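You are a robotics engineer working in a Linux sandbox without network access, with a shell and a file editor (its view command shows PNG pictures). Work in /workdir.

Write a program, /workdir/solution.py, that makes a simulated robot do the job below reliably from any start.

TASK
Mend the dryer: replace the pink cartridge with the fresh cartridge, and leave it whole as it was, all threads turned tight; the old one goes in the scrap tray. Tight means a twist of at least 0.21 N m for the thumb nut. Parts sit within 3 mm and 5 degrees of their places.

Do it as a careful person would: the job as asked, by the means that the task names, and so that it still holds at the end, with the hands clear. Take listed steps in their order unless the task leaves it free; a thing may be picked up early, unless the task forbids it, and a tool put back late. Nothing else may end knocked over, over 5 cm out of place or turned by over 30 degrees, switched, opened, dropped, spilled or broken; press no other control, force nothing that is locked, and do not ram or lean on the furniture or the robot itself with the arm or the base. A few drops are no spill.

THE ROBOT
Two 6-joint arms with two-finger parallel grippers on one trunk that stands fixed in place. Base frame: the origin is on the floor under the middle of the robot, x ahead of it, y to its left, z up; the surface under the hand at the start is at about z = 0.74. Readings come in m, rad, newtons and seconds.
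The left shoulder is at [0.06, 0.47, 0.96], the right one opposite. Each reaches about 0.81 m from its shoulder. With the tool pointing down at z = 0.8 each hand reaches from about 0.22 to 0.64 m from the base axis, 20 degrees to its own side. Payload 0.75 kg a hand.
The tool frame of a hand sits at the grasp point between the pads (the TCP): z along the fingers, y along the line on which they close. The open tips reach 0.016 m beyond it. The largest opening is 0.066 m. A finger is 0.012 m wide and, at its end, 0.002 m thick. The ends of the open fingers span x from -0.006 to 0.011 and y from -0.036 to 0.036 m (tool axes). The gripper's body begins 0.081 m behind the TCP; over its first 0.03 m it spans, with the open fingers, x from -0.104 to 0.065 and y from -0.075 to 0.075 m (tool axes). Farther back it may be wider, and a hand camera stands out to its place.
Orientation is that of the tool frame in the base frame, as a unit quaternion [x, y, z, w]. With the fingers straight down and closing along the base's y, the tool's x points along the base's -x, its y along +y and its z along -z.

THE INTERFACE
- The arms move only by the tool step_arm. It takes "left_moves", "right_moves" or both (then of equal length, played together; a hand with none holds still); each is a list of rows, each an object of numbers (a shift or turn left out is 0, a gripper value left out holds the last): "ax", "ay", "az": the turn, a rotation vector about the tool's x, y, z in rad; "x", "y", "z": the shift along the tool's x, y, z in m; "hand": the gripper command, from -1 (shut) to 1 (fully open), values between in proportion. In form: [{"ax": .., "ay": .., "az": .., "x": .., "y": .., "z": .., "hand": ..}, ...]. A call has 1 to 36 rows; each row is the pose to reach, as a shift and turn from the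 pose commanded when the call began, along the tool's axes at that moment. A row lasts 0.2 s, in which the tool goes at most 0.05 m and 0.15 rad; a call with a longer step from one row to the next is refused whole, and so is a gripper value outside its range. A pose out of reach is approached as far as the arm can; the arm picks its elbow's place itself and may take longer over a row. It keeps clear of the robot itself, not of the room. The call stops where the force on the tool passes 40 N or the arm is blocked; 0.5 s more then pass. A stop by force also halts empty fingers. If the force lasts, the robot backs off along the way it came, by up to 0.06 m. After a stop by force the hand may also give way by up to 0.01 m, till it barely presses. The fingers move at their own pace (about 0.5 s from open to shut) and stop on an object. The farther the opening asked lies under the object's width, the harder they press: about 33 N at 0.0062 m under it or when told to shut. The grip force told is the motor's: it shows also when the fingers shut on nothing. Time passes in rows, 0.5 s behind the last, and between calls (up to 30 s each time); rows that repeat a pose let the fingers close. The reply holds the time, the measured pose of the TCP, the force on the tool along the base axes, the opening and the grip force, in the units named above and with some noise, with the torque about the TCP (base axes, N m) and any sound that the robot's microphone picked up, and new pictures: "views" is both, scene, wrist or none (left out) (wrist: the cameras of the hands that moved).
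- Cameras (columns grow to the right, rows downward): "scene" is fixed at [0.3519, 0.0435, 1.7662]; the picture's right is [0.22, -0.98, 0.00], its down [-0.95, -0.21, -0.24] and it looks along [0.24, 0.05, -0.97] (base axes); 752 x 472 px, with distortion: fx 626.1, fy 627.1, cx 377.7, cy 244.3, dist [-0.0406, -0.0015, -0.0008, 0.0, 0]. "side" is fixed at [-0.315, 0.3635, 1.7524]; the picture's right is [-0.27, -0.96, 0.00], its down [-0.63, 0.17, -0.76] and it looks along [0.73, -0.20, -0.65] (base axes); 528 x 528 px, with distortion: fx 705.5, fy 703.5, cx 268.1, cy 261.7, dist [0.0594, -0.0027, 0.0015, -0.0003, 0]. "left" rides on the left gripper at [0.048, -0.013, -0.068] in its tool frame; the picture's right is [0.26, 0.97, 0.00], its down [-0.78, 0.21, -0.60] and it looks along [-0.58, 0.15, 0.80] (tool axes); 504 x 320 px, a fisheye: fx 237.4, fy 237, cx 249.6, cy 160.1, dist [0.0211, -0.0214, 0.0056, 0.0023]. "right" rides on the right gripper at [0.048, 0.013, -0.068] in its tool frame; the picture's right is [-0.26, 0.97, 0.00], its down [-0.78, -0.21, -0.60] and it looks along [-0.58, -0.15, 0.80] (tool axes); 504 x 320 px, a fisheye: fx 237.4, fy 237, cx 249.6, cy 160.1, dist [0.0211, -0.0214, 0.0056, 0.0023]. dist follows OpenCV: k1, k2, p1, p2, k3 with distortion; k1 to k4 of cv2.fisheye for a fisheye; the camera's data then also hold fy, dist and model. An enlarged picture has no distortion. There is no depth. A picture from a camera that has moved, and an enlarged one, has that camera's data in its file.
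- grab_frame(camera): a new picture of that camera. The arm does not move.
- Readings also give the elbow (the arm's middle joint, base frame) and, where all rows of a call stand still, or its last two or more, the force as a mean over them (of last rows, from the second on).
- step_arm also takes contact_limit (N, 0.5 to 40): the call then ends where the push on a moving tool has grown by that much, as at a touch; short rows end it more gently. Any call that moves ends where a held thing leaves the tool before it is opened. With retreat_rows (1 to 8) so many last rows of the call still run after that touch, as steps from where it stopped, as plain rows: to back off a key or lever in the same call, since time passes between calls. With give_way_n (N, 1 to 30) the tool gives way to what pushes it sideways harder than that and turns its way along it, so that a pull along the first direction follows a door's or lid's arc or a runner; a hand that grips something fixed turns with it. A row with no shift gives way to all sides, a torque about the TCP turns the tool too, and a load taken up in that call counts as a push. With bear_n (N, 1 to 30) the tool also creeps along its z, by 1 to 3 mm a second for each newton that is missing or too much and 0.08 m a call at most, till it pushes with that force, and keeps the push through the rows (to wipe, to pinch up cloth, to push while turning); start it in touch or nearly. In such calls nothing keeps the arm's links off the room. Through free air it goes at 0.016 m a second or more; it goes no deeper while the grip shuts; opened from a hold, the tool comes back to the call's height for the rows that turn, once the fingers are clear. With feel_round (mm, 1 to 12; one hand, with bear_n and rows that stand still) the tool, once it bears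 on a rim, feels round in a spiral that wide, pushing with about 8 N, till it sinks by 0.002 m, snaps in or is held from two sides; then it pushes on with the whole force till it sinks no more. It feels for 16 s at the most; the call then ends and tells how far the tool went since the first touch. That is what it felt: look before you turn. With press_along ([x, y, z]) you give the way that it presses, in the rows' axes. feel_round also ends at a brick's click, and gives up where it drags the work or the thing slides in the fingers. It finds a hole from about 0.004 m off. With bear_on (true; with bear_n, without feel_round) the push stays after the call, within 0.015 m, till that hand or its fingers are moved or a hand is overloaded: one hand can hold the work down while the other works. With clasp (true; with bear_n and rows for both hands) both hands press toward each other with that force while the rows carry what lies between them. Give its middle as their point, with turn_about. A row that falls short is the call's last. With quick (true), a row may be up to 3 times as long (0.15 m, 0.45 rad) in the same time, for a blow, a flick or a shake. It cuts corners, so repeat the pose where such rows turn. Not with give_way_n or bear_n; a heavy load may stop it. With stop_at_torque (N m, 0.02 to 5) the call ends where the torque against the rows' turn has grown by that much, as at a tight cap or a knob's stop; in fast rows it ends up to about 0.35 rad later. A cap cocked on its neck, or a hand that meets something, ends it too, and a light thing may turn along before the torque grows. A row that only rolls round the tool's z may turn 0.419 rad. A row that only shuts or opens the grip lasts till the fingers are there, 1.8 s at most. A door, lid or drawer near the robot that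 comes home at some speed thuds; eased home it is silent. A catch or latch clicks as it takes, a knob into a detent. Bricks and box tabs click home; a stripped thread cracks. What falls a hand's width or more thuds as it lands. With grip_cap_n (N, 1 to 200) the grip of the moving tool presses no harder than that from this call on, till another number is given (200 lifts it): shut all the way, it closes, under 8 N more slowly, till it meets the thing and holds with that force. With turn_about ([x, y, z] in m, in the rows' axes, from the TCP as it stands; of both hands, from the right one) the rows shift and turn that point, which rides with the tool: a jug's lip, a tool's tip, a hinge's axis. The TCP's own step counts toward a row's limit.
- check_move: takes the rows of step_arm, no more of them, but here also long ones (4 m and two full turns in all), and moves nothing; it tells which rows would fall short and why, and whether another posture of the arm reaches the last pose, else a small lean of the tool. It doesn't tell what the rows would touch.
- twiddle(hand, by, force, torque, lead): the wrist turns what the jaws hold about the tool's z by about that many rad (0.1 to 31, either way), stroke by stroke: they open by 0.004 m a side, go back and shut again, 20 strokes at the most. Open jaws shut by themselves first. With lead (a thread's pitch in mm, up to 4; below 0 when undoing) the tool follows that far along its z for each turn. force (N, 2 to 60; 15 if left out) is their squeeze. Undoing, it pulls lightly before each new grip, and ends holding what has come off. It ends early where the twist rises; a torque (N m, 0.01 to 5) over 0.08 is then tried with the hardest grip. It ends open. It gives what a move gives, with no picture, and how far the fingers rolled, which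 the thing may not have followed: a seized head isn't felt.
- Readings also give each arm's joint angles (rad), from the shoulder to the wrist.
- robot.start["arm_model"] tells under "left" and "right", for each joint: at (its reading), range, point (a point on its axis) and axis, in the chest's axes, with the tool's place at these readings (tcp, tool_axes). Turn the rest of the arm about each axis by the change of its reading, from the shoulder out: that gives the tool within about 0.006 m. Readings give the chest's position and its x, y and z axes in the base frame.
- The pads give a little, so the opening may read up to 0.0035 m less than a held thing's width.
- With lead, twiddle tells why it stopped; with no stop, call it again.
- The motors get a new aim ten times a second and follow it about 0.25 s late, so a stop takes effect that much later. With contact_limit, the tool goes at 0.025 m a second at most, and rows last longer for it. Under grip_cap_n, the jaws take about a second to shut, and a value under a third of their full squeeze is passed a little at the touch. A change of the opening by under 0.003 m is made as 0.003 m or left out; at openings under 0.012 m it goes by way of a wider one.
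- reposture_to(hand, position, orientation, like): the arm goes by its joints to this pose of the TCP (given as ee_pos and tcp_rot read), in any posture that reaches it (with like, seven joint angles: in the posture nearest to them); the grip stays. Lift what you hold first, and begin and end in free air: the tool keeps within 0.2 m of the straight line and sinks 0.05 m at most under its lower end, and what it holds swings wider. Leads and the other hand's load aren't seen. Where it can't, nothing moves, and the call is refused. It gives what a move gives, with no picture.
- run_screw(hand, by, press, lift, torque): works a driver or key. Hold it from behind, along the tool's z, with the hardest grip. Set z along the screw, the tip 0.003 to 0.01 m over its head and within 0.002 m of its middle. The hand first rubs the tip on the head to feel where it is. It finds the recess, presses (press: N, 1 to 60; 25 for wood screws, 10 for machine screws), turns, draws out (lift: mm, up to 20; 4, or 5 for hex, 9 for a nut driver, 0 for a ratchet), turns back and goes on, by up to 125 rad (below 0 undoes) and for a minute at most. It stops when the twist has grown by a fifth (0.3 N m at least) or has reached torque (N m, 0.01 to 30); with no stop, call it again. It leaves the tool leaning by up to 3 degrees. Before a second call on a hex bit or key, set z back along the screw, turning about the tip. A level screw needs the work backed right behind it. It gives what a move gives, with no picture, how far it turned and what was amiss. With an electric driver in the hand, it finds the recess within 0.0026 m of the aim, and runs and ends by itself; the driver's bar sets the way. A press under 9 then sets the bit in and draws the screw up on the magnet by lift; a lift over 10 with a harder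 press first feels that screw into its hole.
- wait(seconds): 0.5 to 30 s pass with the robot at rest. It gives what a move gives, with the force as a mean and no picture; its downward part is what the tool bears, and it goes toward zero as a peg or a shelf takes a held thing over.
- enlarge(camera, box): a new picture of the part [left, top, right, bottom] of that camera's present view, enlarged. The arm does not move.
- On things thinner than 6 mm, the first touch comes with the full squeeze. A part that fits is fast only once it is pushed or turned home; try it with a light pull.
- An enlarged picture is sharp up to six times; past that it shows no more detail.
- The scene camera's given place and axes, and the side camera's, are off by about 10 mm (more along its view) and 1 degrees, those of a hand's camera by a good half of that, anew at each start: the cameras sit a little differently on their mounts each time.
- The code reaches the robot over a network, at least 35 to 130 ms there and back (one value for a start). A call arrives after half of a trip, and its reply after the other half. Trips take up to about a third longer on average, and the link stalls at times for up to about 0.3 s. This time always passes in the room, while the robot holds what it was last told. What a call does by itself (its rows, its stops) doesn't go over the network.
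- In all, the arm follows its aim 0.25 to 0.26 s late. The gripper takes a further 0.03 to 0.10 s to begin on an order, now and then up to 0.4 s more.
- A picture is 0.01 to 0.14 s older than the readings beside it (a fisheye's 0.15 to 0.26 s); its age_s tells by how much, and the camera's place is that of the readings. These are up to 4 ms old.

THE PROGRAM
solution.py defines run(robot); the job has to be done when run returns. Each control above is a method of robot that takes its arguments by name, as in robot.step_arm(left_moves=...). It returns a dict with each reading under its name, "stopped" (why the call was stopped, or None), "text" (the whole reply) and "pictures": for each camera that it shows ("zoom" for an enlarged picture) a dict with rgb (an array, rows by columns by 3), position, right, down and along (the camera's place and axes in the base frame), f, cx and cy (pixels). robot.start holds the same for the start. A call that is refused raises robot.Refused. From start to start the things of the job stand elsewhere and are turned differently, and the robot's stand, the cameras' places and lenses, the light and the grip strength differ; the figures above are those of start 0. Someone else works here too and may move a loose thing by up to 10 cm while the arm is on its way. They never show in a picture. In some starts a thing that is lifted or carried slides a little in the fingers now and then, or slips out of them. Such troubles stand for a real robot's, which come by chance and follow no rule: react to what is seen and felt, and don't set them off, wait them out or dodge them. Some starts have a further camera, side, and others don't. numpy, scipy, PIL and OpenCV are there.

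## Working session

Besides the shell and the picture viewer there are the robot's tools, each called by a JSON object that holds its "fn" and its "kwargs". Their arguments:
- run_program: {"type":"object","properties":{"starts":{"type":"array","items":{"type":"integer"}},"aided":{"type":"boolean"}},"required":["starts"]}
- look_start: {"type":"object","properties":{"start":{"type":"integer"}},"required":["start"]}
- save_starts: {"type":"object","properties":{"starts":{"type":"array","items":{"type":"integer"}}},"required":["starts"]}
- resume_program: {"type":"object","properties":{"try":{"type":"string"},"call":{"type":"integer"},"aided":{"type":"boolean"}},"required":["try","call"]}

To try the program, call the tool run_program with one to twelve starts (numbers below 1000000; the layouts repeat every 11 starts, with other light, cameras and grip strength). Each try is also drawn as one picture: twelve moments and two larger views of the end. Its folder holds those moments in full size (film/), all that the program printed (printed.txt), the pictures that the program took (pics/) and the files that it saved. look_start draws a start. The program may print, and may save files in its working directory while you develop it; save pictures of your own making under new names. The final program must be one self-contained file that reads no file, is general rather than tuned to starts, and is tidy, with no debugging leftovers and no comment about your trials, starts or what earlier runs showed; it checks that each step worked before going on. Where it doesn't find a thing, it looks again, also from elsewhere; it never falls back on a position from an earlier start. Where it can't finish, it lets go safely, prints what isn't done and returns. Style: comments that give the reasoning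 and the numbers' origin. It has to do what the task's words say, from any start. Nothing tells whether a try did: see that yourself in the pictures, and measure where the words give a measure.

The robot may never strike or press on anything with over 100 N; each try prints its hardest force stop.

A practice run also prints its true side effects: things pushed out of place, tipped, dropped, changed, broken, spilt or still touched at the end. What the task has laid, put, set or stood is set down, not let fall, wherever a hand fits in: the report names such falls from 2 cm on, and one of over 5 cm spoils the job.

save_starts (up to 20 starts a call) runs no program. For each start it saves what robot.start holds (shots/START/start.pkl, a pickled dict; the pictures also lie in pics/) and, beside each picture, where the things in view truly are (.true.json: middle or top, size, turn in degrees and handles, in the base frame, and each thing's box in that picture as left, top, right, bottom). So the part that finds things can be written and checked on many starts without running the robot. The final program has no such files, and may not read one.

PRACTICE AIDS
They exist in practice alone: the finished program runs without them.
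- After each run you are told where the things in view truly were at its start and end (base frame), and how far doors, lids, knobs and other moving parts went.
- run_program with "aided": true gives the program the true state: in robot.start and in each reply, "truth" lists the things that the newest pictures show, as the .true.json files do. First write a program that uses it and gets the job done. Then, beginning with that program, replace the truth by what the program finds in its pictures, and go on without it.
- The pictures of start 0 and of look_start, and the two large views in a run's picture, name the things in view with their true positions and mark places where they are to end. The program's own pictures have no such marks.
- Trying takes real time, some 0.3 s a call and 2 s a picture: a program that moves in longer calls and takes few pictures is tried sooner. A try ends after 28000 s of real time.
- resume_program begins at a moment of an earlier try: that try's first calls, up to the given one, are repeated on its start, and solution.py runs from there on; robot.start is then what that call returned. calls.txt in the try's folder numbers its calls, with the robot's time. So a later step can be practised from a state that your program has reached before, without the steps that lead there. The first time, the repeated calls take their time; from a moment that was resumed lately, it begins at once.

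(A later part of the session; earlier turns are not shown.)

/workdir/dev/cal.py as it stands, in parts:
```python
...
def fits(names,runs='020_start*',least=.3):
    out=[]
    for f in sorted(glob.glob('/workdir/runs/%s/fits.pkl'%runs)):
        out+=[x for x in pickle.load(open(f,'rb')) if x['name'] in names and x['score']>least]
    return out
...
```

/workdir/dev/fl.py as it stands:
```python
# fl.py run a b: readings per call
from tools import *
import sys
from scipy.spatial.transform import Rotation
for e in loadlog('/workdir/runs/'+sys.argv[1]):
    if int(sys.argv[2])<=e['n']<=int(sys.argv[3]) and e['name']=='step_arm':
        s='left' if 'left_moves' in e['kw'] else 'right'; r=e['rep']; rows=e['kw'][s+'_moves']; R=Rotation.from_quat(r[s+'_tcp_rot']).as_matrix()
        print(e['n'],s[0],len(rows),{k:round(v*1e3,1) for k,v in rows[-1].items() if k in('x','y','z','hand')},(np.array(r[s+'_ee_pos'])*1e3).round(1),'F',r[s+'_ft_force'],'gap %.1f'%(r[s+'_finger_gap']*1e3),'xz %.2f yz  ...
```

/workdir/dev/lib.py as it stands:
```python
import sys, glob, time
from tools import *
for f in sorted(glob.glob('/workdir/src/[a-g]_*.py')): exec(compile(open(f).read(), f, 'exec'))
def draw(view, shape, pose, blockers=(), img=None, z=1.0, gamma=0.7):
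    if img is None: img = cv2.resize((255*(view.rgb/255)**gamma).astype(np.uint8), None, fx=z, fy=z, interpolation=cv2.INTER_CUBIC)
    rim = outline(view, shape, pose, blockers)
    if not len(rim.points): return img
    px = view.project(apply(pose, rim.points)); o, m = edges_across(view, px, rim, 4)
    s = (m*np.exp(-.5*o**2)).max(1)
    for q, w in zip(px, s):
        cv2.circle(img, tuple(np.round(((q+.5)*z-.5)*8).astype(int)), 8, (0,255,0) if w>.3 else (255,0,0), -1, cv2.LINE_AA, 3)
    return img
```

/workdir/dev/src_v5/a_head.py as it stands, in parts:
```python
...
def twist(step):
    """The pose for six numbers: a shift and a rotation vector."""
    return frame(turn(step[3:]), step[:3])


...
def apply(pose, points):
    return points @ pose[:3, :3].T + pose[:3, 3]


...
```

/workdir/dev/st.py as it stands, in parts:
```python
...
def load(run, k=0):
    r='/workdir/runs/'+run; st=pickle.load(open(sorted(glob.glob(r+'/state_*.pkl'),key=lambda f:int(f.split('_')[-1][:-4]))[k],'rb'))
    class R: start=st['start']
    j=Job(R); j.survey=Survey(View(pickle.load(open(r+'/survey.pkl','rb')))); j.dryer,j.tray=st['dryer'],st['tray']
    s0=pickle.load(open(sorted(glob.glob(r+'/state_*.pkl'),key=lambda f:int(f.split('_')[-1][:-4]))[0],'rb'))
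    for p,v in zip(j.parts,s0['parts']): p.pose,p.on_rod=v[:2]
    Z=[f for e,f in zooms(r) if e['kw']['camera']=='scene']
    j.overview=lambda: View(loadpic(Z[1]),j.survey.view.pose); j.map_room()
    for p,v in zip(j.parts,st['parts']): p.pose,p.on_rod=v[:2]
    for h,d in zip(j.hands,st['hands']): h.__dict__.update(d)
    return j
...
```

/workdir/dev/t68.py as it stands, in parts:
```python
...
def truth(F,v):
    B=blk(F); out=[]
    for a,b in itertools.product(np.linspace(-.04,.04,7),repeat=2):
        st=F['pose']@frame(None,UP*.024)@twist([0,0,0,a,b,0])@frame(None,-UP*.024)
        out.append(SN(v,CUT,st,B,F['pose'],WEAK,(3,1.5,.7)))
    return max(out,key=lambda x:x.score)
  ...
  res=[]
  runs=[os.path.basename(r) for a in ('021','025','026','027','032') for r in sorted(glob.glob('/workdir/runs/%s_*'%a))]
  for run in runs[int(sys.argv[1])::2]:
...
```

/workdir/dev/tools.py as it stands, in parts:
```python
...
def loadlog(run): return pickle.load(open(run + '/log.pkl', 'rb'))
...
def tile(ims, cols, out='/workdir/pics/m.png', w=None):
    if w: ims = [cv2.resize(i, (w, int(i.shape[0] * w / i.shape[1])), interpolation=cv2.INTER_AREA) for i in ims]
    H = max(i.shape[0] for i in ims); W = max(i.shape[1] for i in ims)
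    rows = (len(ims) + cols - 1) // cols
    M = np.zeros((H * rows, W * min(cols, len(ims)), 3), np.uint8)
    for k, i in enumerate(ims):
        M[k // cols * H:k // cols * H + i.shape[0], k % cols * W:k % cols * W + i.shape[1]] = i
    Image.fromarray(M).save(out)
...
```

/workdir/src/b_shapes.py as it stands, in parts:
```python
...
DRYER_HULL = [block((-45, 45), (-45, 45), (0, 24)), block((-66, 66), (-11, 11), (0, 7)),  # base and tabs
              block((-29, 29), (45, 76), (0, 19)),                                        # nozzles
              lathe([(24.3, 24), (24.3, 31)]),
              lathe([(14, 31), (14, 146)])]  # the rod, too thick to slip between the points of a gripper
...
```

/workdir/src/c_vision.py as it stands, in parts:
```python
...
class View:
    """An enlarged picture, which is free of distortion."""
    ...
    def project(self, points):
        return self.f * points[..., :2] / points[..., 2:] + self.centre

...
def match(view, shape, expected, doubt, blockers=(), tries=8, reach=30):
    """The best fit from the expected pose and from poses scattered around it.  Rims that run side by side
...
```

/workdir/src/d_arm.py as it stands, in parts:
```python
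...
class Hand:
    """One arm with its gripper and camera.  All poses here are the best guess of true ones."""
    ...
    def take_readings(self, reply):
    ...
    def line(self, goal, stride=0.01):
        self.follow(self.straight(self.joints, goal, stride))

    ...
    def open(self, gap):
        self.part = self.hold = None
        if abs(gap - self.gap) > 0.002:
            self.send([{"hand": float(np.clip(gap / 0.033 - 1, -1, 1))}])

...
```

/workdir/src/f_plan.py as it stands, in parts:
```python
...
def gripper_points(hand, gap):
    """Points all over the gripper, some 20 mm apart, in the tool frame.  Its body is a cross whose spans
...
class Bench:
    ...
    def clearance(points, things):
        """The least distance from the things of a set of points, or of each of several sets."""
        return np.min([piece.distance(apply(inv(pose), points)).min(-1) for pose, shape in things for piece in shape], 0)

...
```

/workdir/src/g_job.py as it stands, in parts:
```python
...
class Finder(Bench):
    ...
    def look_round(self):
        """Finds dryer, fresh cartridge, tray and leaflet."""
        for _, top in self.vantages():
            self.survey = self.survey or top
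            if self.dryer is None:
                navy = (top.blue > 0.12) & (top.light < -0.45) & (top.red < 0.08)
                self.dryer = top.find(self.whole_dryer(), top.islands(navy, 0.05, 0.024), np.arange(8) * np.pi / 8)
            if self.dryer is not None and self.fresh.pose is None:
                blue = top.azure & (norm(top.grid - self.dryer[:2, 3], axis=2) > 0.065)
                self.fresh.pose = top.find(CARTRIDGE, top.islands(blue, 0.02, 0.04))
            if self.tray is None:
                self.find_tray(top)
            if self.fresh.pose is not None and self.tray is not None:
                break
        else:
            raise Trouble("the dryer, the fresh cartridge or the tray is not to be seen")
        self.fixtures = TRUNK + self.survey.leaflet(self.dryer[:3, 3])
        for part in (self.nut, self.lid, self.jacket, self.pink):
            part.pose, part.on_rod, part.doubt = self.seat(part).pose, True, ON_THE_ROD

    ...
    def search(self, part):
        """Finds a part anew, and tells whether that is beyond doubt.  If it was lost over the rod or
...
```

View /workdir/pics/m.png

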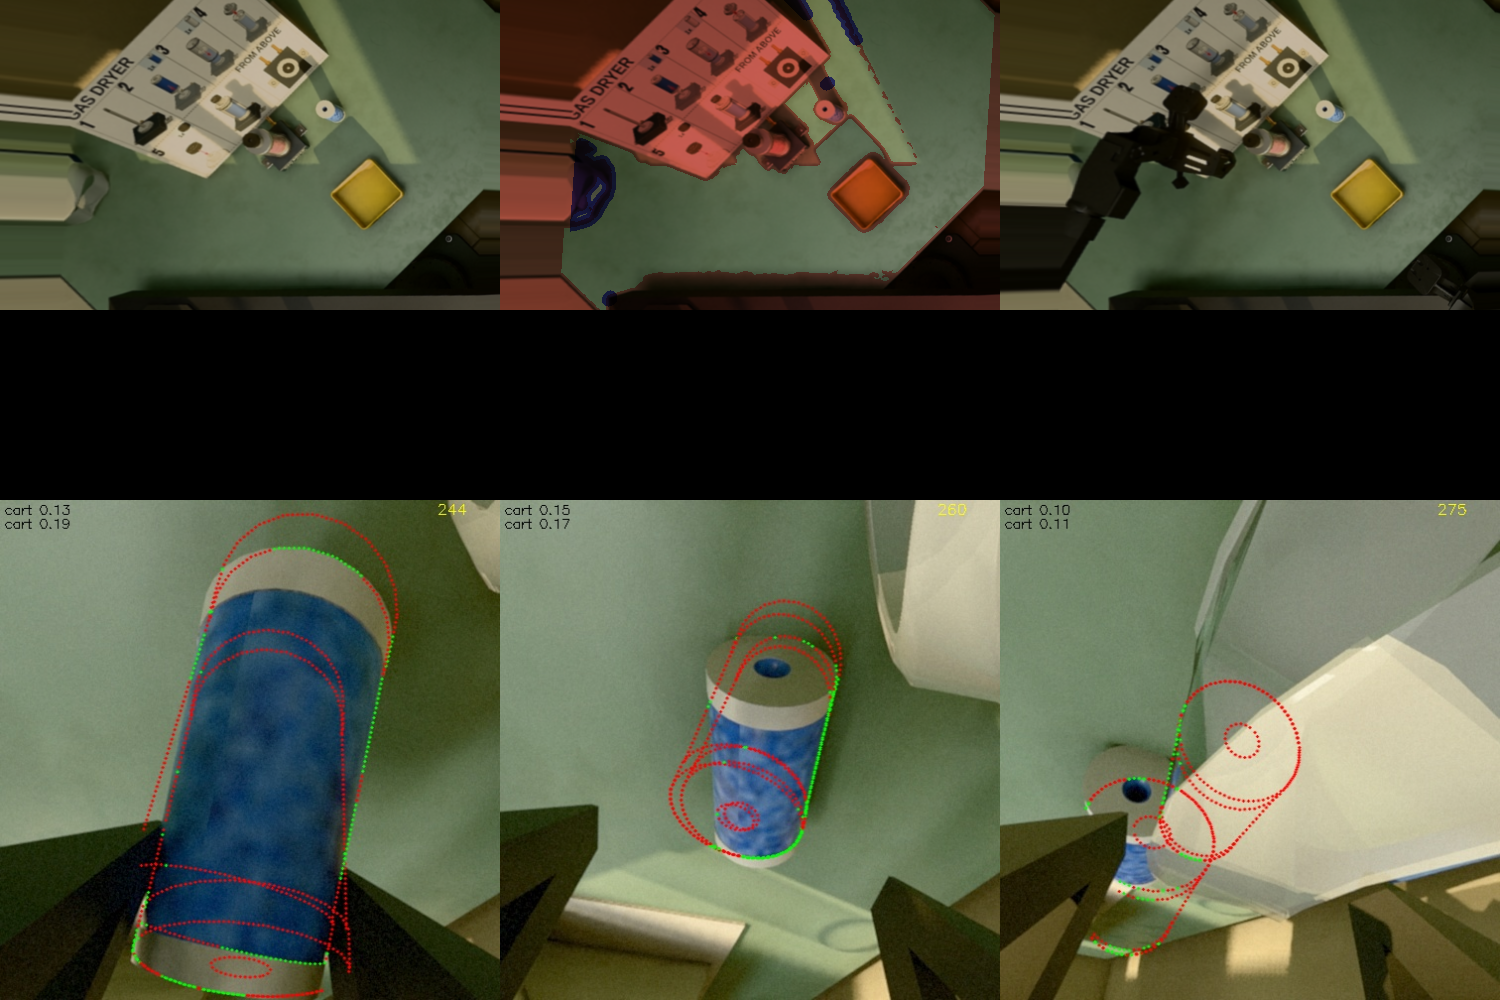

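```bash
cd /workdir/dev && python3 fl.py 034_start30 240 246; cat > t84.py <<'EOF'
from st import *
def leaf(run):
    r='/workdir/runs/'+run; st=pickle.load(open(sorted(glob.glob(r+'/state_*.pkl'),key=lambda f:int(f.split('_')[-1][:-4]))[0],'rb'))
    v=View(pickle.load(open(r+'/survey.pkl','rb'))); im=np.ascontiguousarray(v.rgb.astype(np.uint8))
    for P in st['fixtures'][3:-2]:
        px=v.project(apply(inv(v.pose),P)).astype(int)
        for a,b in ((0,1),(4,5),(0,4),(1,5)): cv2.line(im,tuple(px[a]),tuple(px[b]),(255,0,0),2)
    cv2.putText(im,run+' %d'%(len(st['fixtures'])-5),(5,20),0,.7,(255,255,0),2)
    return im
tile([leaf(os.path.basename(r)) for r in sorted(glob.glob('/workdir/runs/%s_*'%sys.argv[1]))],4,w=470)
EOF
python3 t84.py 034
```

```text
241 l 21 {'x': 263.5, 'y': 269.9, 'z': -233.7} [454.7 536.4 961.4] F [-7.9, -3.2, -2.5] gap 38.9 xz -0.32 yz -0.03 
242 l 10 {'x': 149.5, 'y': 66.4, 'z': 85.2} [423.4 660.8 837.7] F [0.9, 0.2, 2.1] gap 38.9 xz -0.40 yz 0.02 
245 l 2 {'x': 2.4, 'y': -2.8, 'z': -3.5} [417.7 660.1 832.1] F [6.5, 4.8, -3.9] gap 38.9 xz -0.38 yz 0.01 
246 l 2 {'x': 5.7, 'y': -1.8, 'z': 12.4} [417.3 661.5 825.1] F [0.5, 0.7, 1.6] gap 38.9 xz -0.37 yz 0.02 
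```

View /workdir/pics/m.png

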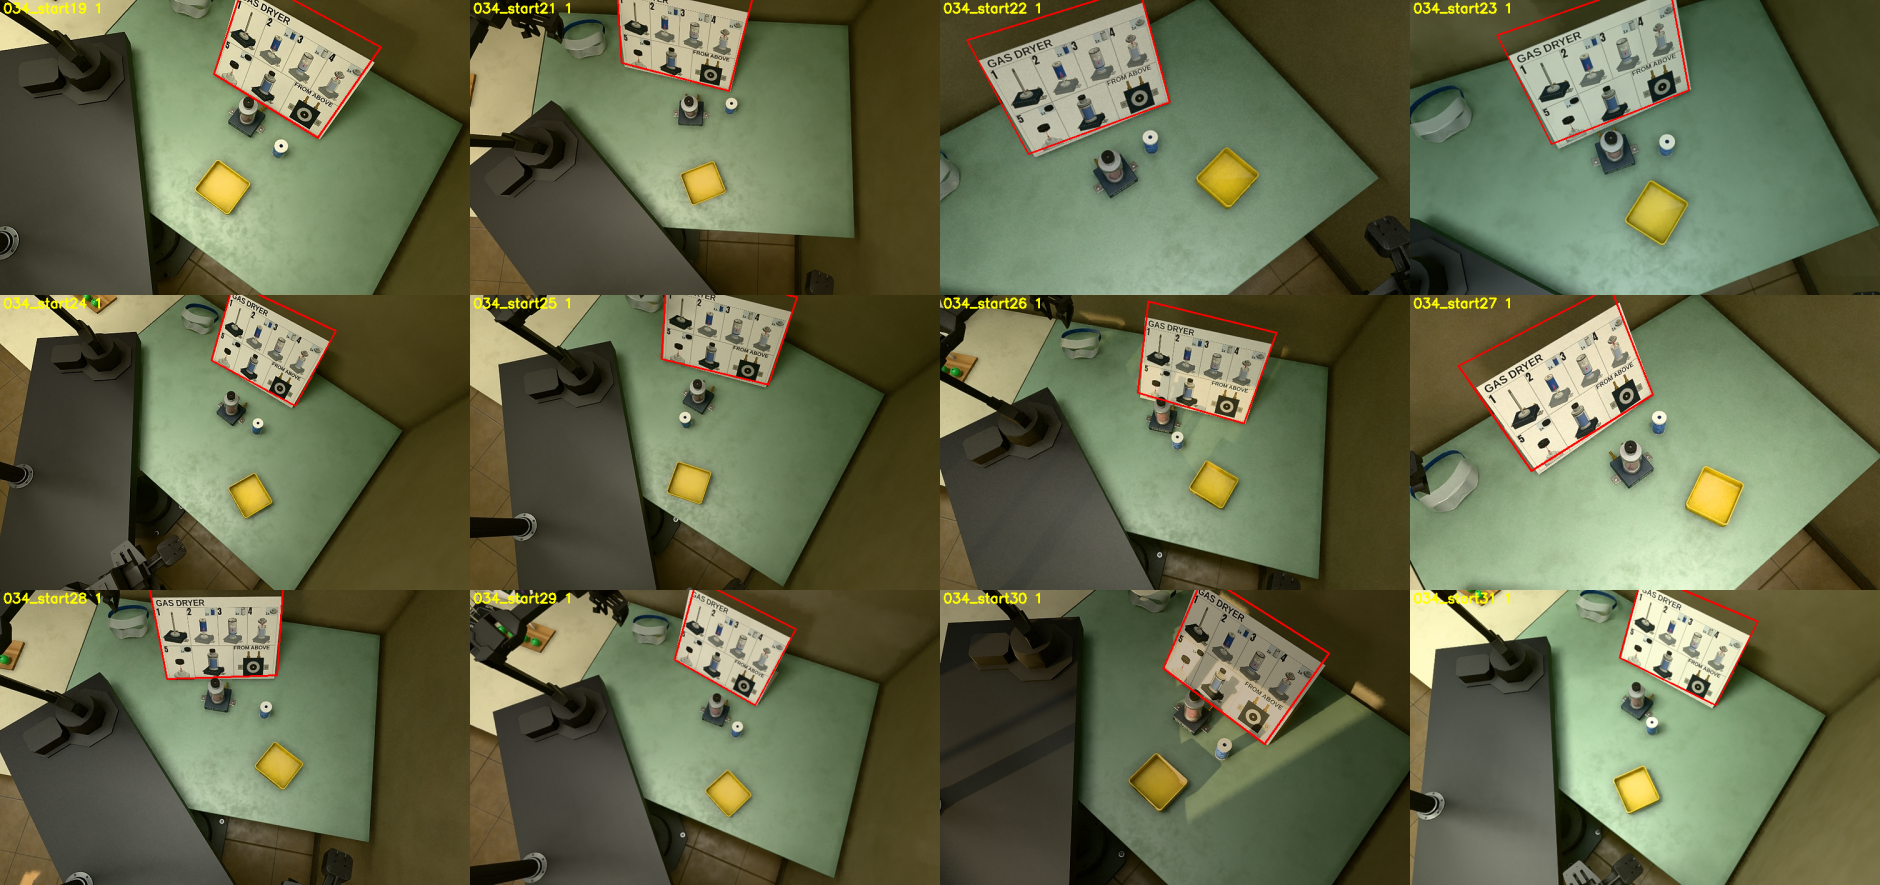

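```bash
cd /workdir/dev && cat > t85.py <<'EOF'
from st import *
np.set_printoptions(precision=0)
run=sys.argv[1]; j=load(run,4); L=loadlog('/workdir/runs/'+run); h=j.left
Fs=pickle.load(open('/workdir/runs/'+run+'/fits.pkl','rb')); hold=h.eye@[F for F in Fs if F['n']==int(sys.argv[2])][0]['pose']
part=j.fresh
for n in map(int,sys.argv[3:]):
    k=n-1
    while 'left_ee_pos' not in L[k]['rep']: k-=1
    h.take_readings(L[k]['rep']); o=h.read
    for row in L[n]['kw']['left_moves']:
        T=o@twist(np.array([row[q] for q in Hand.ROW])); P=apply(T@hold,part.skin); G=apply(T,gripper_points(h,.039))
        print(n,T[:3,3]*1e3,'foot',(T@hold)[:3,3]*1e3,'part: dryer %.0f leaflet %.0f'%(j.clearance(P,[(j.dryer,DRYER_HULL)])*1e3,j.clearance(P,[(np.eye(4),j.fixtures[3:4])])*1e3),'hand: leaflet %.0f'%(j.clearance(G,[(np.eye(4),j.fixtures[3:4])])*1e3),'jacket %.0f'%(j.clearance(P,[(j.jacket.pose,j.jacket.hull)])*1e3))
print(j.fixtures[3].points*1e3)
EOF
python3 t85.py 034_start30 240 241 242; python3 - <<'EOF'
import pickle
L=pickle.load(open('/workdir/runs/034_start30/log.pkl','rb')); print(L[241]['rep']['text'][:600])
EOF
```

```text
241 [600. 140. 862.] foot [601. 143. 794.] part: dryer 59 leaflet 109 hand: leaflet 140 jacket 431
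241 [600. 140. 891.] foot [601. 143. 823.] part: dryer 76 leaflet 126 hand: leaflet 156 jacket 431
241 [600. 140. 920.] foot [601. 143. 852.] part: dryer 88 leaflet 142 hand: leaflet 173 jacket 431
241 [600. 140. 948.] foot [601. 143. 881.] part: dryer 110 leaflet 159 hand: leaflet 189 jacket 431
241 [602. 163. 971.] foot [603. 166. 903.] part: dryer 95 leaflet 158 hand: leaflet 188 jacket 412
241 [599. 192. 971.] foot [599. 196. 903.] part: dryer 71 leaflet 142 hand: leaflet 173 jacket 384
241 [595. 220. 974.] foot [593. 225. 907.] part: dryer 49 leaflet 131 hand: leaflet 161 jacket 357
241 [588. 247. 977.] foot [585. 253. 910.] part: dryer 32 leaflet 121 hand: leaflet 151 jacket 331
241 [578. 274. 979.] foot [575. 281. 912.] part: dryer 26 leaflet 112 hand: leaflet 142 jacket 304
241 [566. 301. 981.] foot [562. 307. 913.] part: dryer 26 leaflet 105 hand: leaflet 134 jacket 276
241 [551. 326. 981.] foot [547. 333. 914.] part: dryer 36 leaflet 99 hand: leaflet 128 jacket 248
241 [534. 349. 980.] foot [529. 357. 913.] part: dryer 55 leaflet 94 hand: leaflet 124 jacket 218
241 [515. 372. 978.] foot [510. 379. 911.] part: dryer 78 leaflet 92 hand: leaflet 121 jacket 189
241 [494. 392. 975.] foot [489. 399. 908.] part: dryer 92 leaflet 90 hand: leaflet 119 jacket 159
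241 [472. 411. 971.] foot [466. 418. 904.] part: dryer 115 leaflet 90 hand: leaflet 119 jacket 130
241 [457. 431. 968.] foot [451. 438. 901.] part: dryer 133 leaflet 85 hand: leaflet 113 jacket 105
241 [462. 458. 959.] foot [454. 465. 892.] part: dryer 129 leaflet 62 hand: leaflet 89 jacket 89
241 [462. 486. 958.] foot [454. 492. 891.] part: dryer 141 leaflet 46 hand: leaflet 71 jacket 75
241 [460. 514. 958.] foot [452. 519. 891.] part: dryer 148 leaflet 31 hand: leaflet 55 jacket 64
241 [456. 541. 958.] foot [449. 546. 890.] part: dryer 170 leaflet 20 hand: leaflet 44 jacket 62
241 [456. 541. 958.] foot [449. 546. 890.] part: dryer 170 leaflet 20 hand: leaflet 44 jacket 62
242 [451. 569. 965.] foot [446. 573. 898.] part: dryer 193 leaflet 30 hand: leaflet 38 jacket 67
242 [444. 595. 965.] foot [440. 598. 898.] part: dryer 215 leaflet 46 hand: leaflet 60 jacket 67
242 [435. 621. 965.] foot [432. 623. 897.] part: dryer 234 leaflet 70 hand: leaflet 83 jacket 68
242 [425. 647. 965.] foot [423. 648. 898.] part: dryer 260 leaflet 95 hand: leaflet 81 jacket 80
242 [414. 662. 943.] foot [414. 663. 875.] part: dryer 278 leaflet 113 hand: leaflet 73 jacket 86
242 [414. 662. 915.] foot [414. 662. 847.] part: dryer 278 leaflet 113 hand: leaflet 66 jacket 85
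242 [414. 661. 887.] foot [413. 662. 819.] part: dryer 278 leaflet 113 hand: leaflet 66 jacket 85
242 [414. 661. 860.] foot [413. 662. 792.] part: dryer 278 leaflet 113 hand: leaflet 65 jacket 85
242 [414. 661. 832.] foot [413. 662. 764.] part: dryer 278 leaflet 113 hand: leaflet 65 jacket 84
242 [414. 661. 832.] foot [413. 662. 764.] part: dryer 278 leaflet 113 hand: leaflet 65 jacket 84
[[ 425.  480.  740.]
 [ 559.  614. 1010.]
 [ 601.  657. 1010.]
 [ 601.  657.  740.]
 [ 727.  180.  740.]
 [ 861.  315. 1010.]
 [ 903.  358. 1010.]
 [ 903.  358.  740.]]
clock: 437.8
left_ee_pos: [0.4547, 0.5364, 0.9614]
left_tcp_rot: [0.36, 0.919, -0.071, 0.144]
left_ft_force: [-7.9, -3.2, -2.5]
left_ft_torque: [0.07, -0.06, 0.07]
left_finger_gap: 0.0389
left_gripper_force: 33.0
left_joint angles: [-0.311, 0.094, 0.0, 1.824, 0.326, 1.107, -1.187]
left_elbow: [0.1431, 0.497, 1.2529]
right_ee_pos: [0.3224, -0.3267, 1.0702]
right_tcp_rot: [-0.25, 0.968, 0.003, -0.001]
right_ft_force: [-0.4, 0.3, 0.1]
right_ft_torque: [0.02, 0.0, 0.02]
right_finger_gap: 0.066
right_gripper_force: 0.1
right_joint angles: [0.496, -0.199, 0.0, 1.756, 0.007, 1.585, -0.01]
right_elbow
```

```bash
cd /workdir/dev && cat > t86.py <<'EOF'
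import re,glob,numpy as np
def nums(s): return np.array([float(x) for x in re.findall(r'-?\d+\.?\d*',s)])
for r in sorted(glob.glob('/workdir/runs/02[15-7]_*')+glob.glob('/workdir/runs/03[24-9]_*')+glob.glob('/workdir/runs/04*_*')):
    last=None; ctx=''; name=''
    for l in open(r+'/out.txt'):
        m=re.match(r'\[(\d+) t\d+\] (\w+) (\w+)',l)
        if m:
            ctx=m.group(2)
            if ctx=='pick': last=None; name=m.group(3)
        if 'lower ->' in l: ctx='lowered'
        m=re.search(r'\[(\d+)\] sight_hold -> (\w+) pinch \[(.*?)\] tilt \[(.*?)\]',l)
        if m:
            p,t=nums(m.group(3)),nums(m.group(4))
            if last is not None and ctx!='lowered' and (m.group(2)=='False' or abs(t-last[1]).max()>6 or abs(p-last[0]).max()>3): print(r[14:],m.group(1),name,ctx,m.group(2),(p-last[0]).round(1),(t-last[1]).round(1))
            last=p,t
EOF
python3 t86.py
```

```text
021_start0 144 lid set_down True [0.4 0.  3.5] [0. 0.]
021_start6 119 lid set_down True [0.  0.  4.5] [-2.1 -0.2]
025_start7 296 jacket mount True [-0.2 -0.5  3.3] [-0.6  1.7]
032_start23 140 lid set_down True [0.9 0.  5.8] [ 0.8 -0.6]
032_start23 478 fresh get_clear False [0. 0. 0.] [0. 0.]
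032_start23 481 fresh set_down False [0. 0. 0.] [0. 0.]
032_start23 503 fresh set_down False [0. 0. 0.] [0. 0.]
032_start23 524 fresh set_down False [0. 0. 0.] [0. 0.]
032_start33 548 nut mount True [ 0.  -0.1 -0.2] [18.3 -5.2]
034_start24 732 lid mount True [ 0.2 -0.   6.8] [-0.7  0.1]
034_start25 154 jacket set_down True [0.  0.  3.4] [-1.2  0.4]
034_start30 244 fresh set_down False [0. 0. 0.] [0. 0.]
034_start31 320 jacket mount True [-0.1  0.   4. ] [-0.6 -0.7]
```

```bash
cd /workdir/dev && cat > t87.py <<'EOF'
from st import *
import re
np.set_printoptions(precision=0)
TR={}
for line in open('/workdir/dev/truth.txt'):
    k,*v=line.split(); TR[k]=np.array(v,float).reshape(3,2)
for run,(d,f,t) in TR.items():
    r='/workdir/runs/'+run; st=pickle.load(open(sorted(glob.glob(r+'/state_*.pkl'),key=lambda f:int(f.split('_')[-1][:-4]))[0],'rb'))
    off=st['scene'][:3,3]-st['start']['pictures']['scene']['position']; e=st['dryer'][:2,3]*1e3-d
    print(run,'offset',off[:2]*1e3,'dryer err',e,'fresh',st['parts'][4][0][:2,3]*1e3-f-e,'tray',st['tray'][:2,3]*1e3-t-e,'cam',st['scene'][:3,3]*1e3)
EOF
cat > truth.txt <<'EOF'
034_start19 521 264 600 138 404 55
034_start21 521 264 641 179 381 40
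034_start22 556 228 660 149 602 -74
034_start23 556 228 631 107 458 56
034_start24 556 229 654 140 596 -128
034_start27 556 228 690 166 496 -7
034_start25 450 334 384 252 346 27
034_start26 486 299 480 187 504 -8
034_start28 486 299 598 150 518 -41
034_start29 556 299 597 191 467 -19
034_start30 521 264 600 137 404 55
034_start31 486 299 525 191 437 -27
EOF
python3 t87.py
```

```text
034_start19 offset [-1.  2.] dryer err [1. 2.] fresh [-1. -0.] tray [-1.  4.] cam [ 416.  -99. 1741.]
034_start21 offset [11.  5.] dryer err [-1. -4.] fresh [-0.  1.] tray [-1.  2.] cam [ 346.  -15. 1805.]
034_start22 offset [ 10. -10.] dryer err [-1.  6.] fresh [-2.  0.] tray [1. 4.] cam [ 236.    9. 1729.]
034_start23 offset [8. 5.] dryer err [-2. -0.] fresh [ 0. -1.] tray [-1. -0.] cam [ 314.   21. 1775.]
034_start24 offset [  4. -15.] dryer err [-1.  4.] fresh [ 2. -2.] tray [-0. -8.] cam [ 528. -295. 1764.]
034_start27 offset [  9. -13.] dryer err [1. 3.] fresh [-5.  3.] tray [2. 6.] cam [ 181.  140. 1733.]
034_start25 offset [-0. -5.] dryer err [-1. -2.] fresh [-0. -1.] tray [ 2. -1.] cam [ 375. -133. 1909.]
034_start26 offset [-14.   1.] dryer err [ 1. -1.] fresh [0. 1.] tray [3. 4.] cam [ 261. -171. 1702.]
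034_start28 offset [-15. -11.] dryer err [1. 0.] fresh [3. 4.] tray [7. 1.] cam [ 291. -118. 1750.]
034_start29 offset [-16.  17.] dryer err [-0. -1.] fresh [-2. -0.] tray [-8.  2.] cam [ 324. -121. 1799.]
034_start30 offset [ -3. -15.] dryer err [-0.  2.] fresh [ -5. -13.] tray [-16.  18.] cam [ 420. -270. 1839.]
034_start31 offset [  9. -10.] dryer err [0. 3.] fresh [1. 1.] tray [0. 2.] cam [ 435. -280. 1857.]
```

```bash
cd /workdir && wc -l src/*.py && ls dev && cat dev/mk.sh
```

```text
   94 src/a_head.py
  149 src/b_shapes.py
  172 src/c_vision.py
  303 src/d_arm.py
  138 src/e_room.py
  334 src/f_plan.py
  621 src/g_job.py
 1811 total
base.py
bench0.pkl
bench1.pkl
bundle.py
cal.py
cart.pkl
drop.py
e1.py
e10.py
e11.pkl
e11.py
e12.pkl
e12.py
e13.py
e2.py
e20.py
e3.py
e30.py
e4.py
e5.py
e6.py
e7.py
e8.py
e9.py
ed.py
fing.pkl
fit0.py
fl.py
foot.py
hand0.py
held.pkl
j.py
jack.pkl
jl.py
joint.py
joints.pkl
kin.py
lib.py
lid.pkl
m.py
mk.sh
mos.py
new0.pkl
new1.pkl
nut.pkl
nutcol.pkl
o.py
o1.txt
o2.txt
p40.py
p41.py
p42.py
p43.py
p48.py
p51.py
p54.py
p55.py
p56.py
p58.py
p60.py
p61.py
p62.py
p63.py
p64.py
p65.py
p66.py
r.py
rec.py
replay.py
roll.pkl
src_v1
src_v2
src_v3
src_v4
src_v5
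st.py
t1.py
t10.py
t11.py
t12.py
t13.py
t14.py
t15.py
t16.py
t17.py
t18.py
t19.py
t2.py
t20.py
t21.py
t22.py
t23.py
t24.py
t3.py
t30.py
t31.py
t32.py
t33.py
t34.py
t35.py
t36.py
t37.py
t38.py
t39.py
t4.py
t41.py
t42.py
t43.py
t44.py
t45.py
t46.py
t47.py
t48.py
t49.py
t5.py
t50.py
t52.py
t53.py
t57.py
t59.py
t6.py
t60.py
t61.py
t62.py
t63.py
t64.py
t65.py
t66.py
t67.py
t68.py
t7.py
t70.py
t71.py
t72.py
t73.py
t74.py
t75.py
t76.py
t77.py
t78.py
t79.py
t8.py
t80.py
t81.py
t82.py
t83.py
t84.py
t85.py
t86.py
t87.py
t9.py
tip0.pkl
tip1.pkl
tools.py
truth.txt
z.py
#!/bin/sh
# mk.sh [extra.py]: development build;  mk.sh final: the clean program
cd /workdir; if [ "$1" = final ]; then cat src/[a-z]_*.py > solution.py; else cat src/[a-z]_*.py dev/foot.py ${1:+dev/$1} > solution.py; fi; python3 -m py_compile solution.py
```

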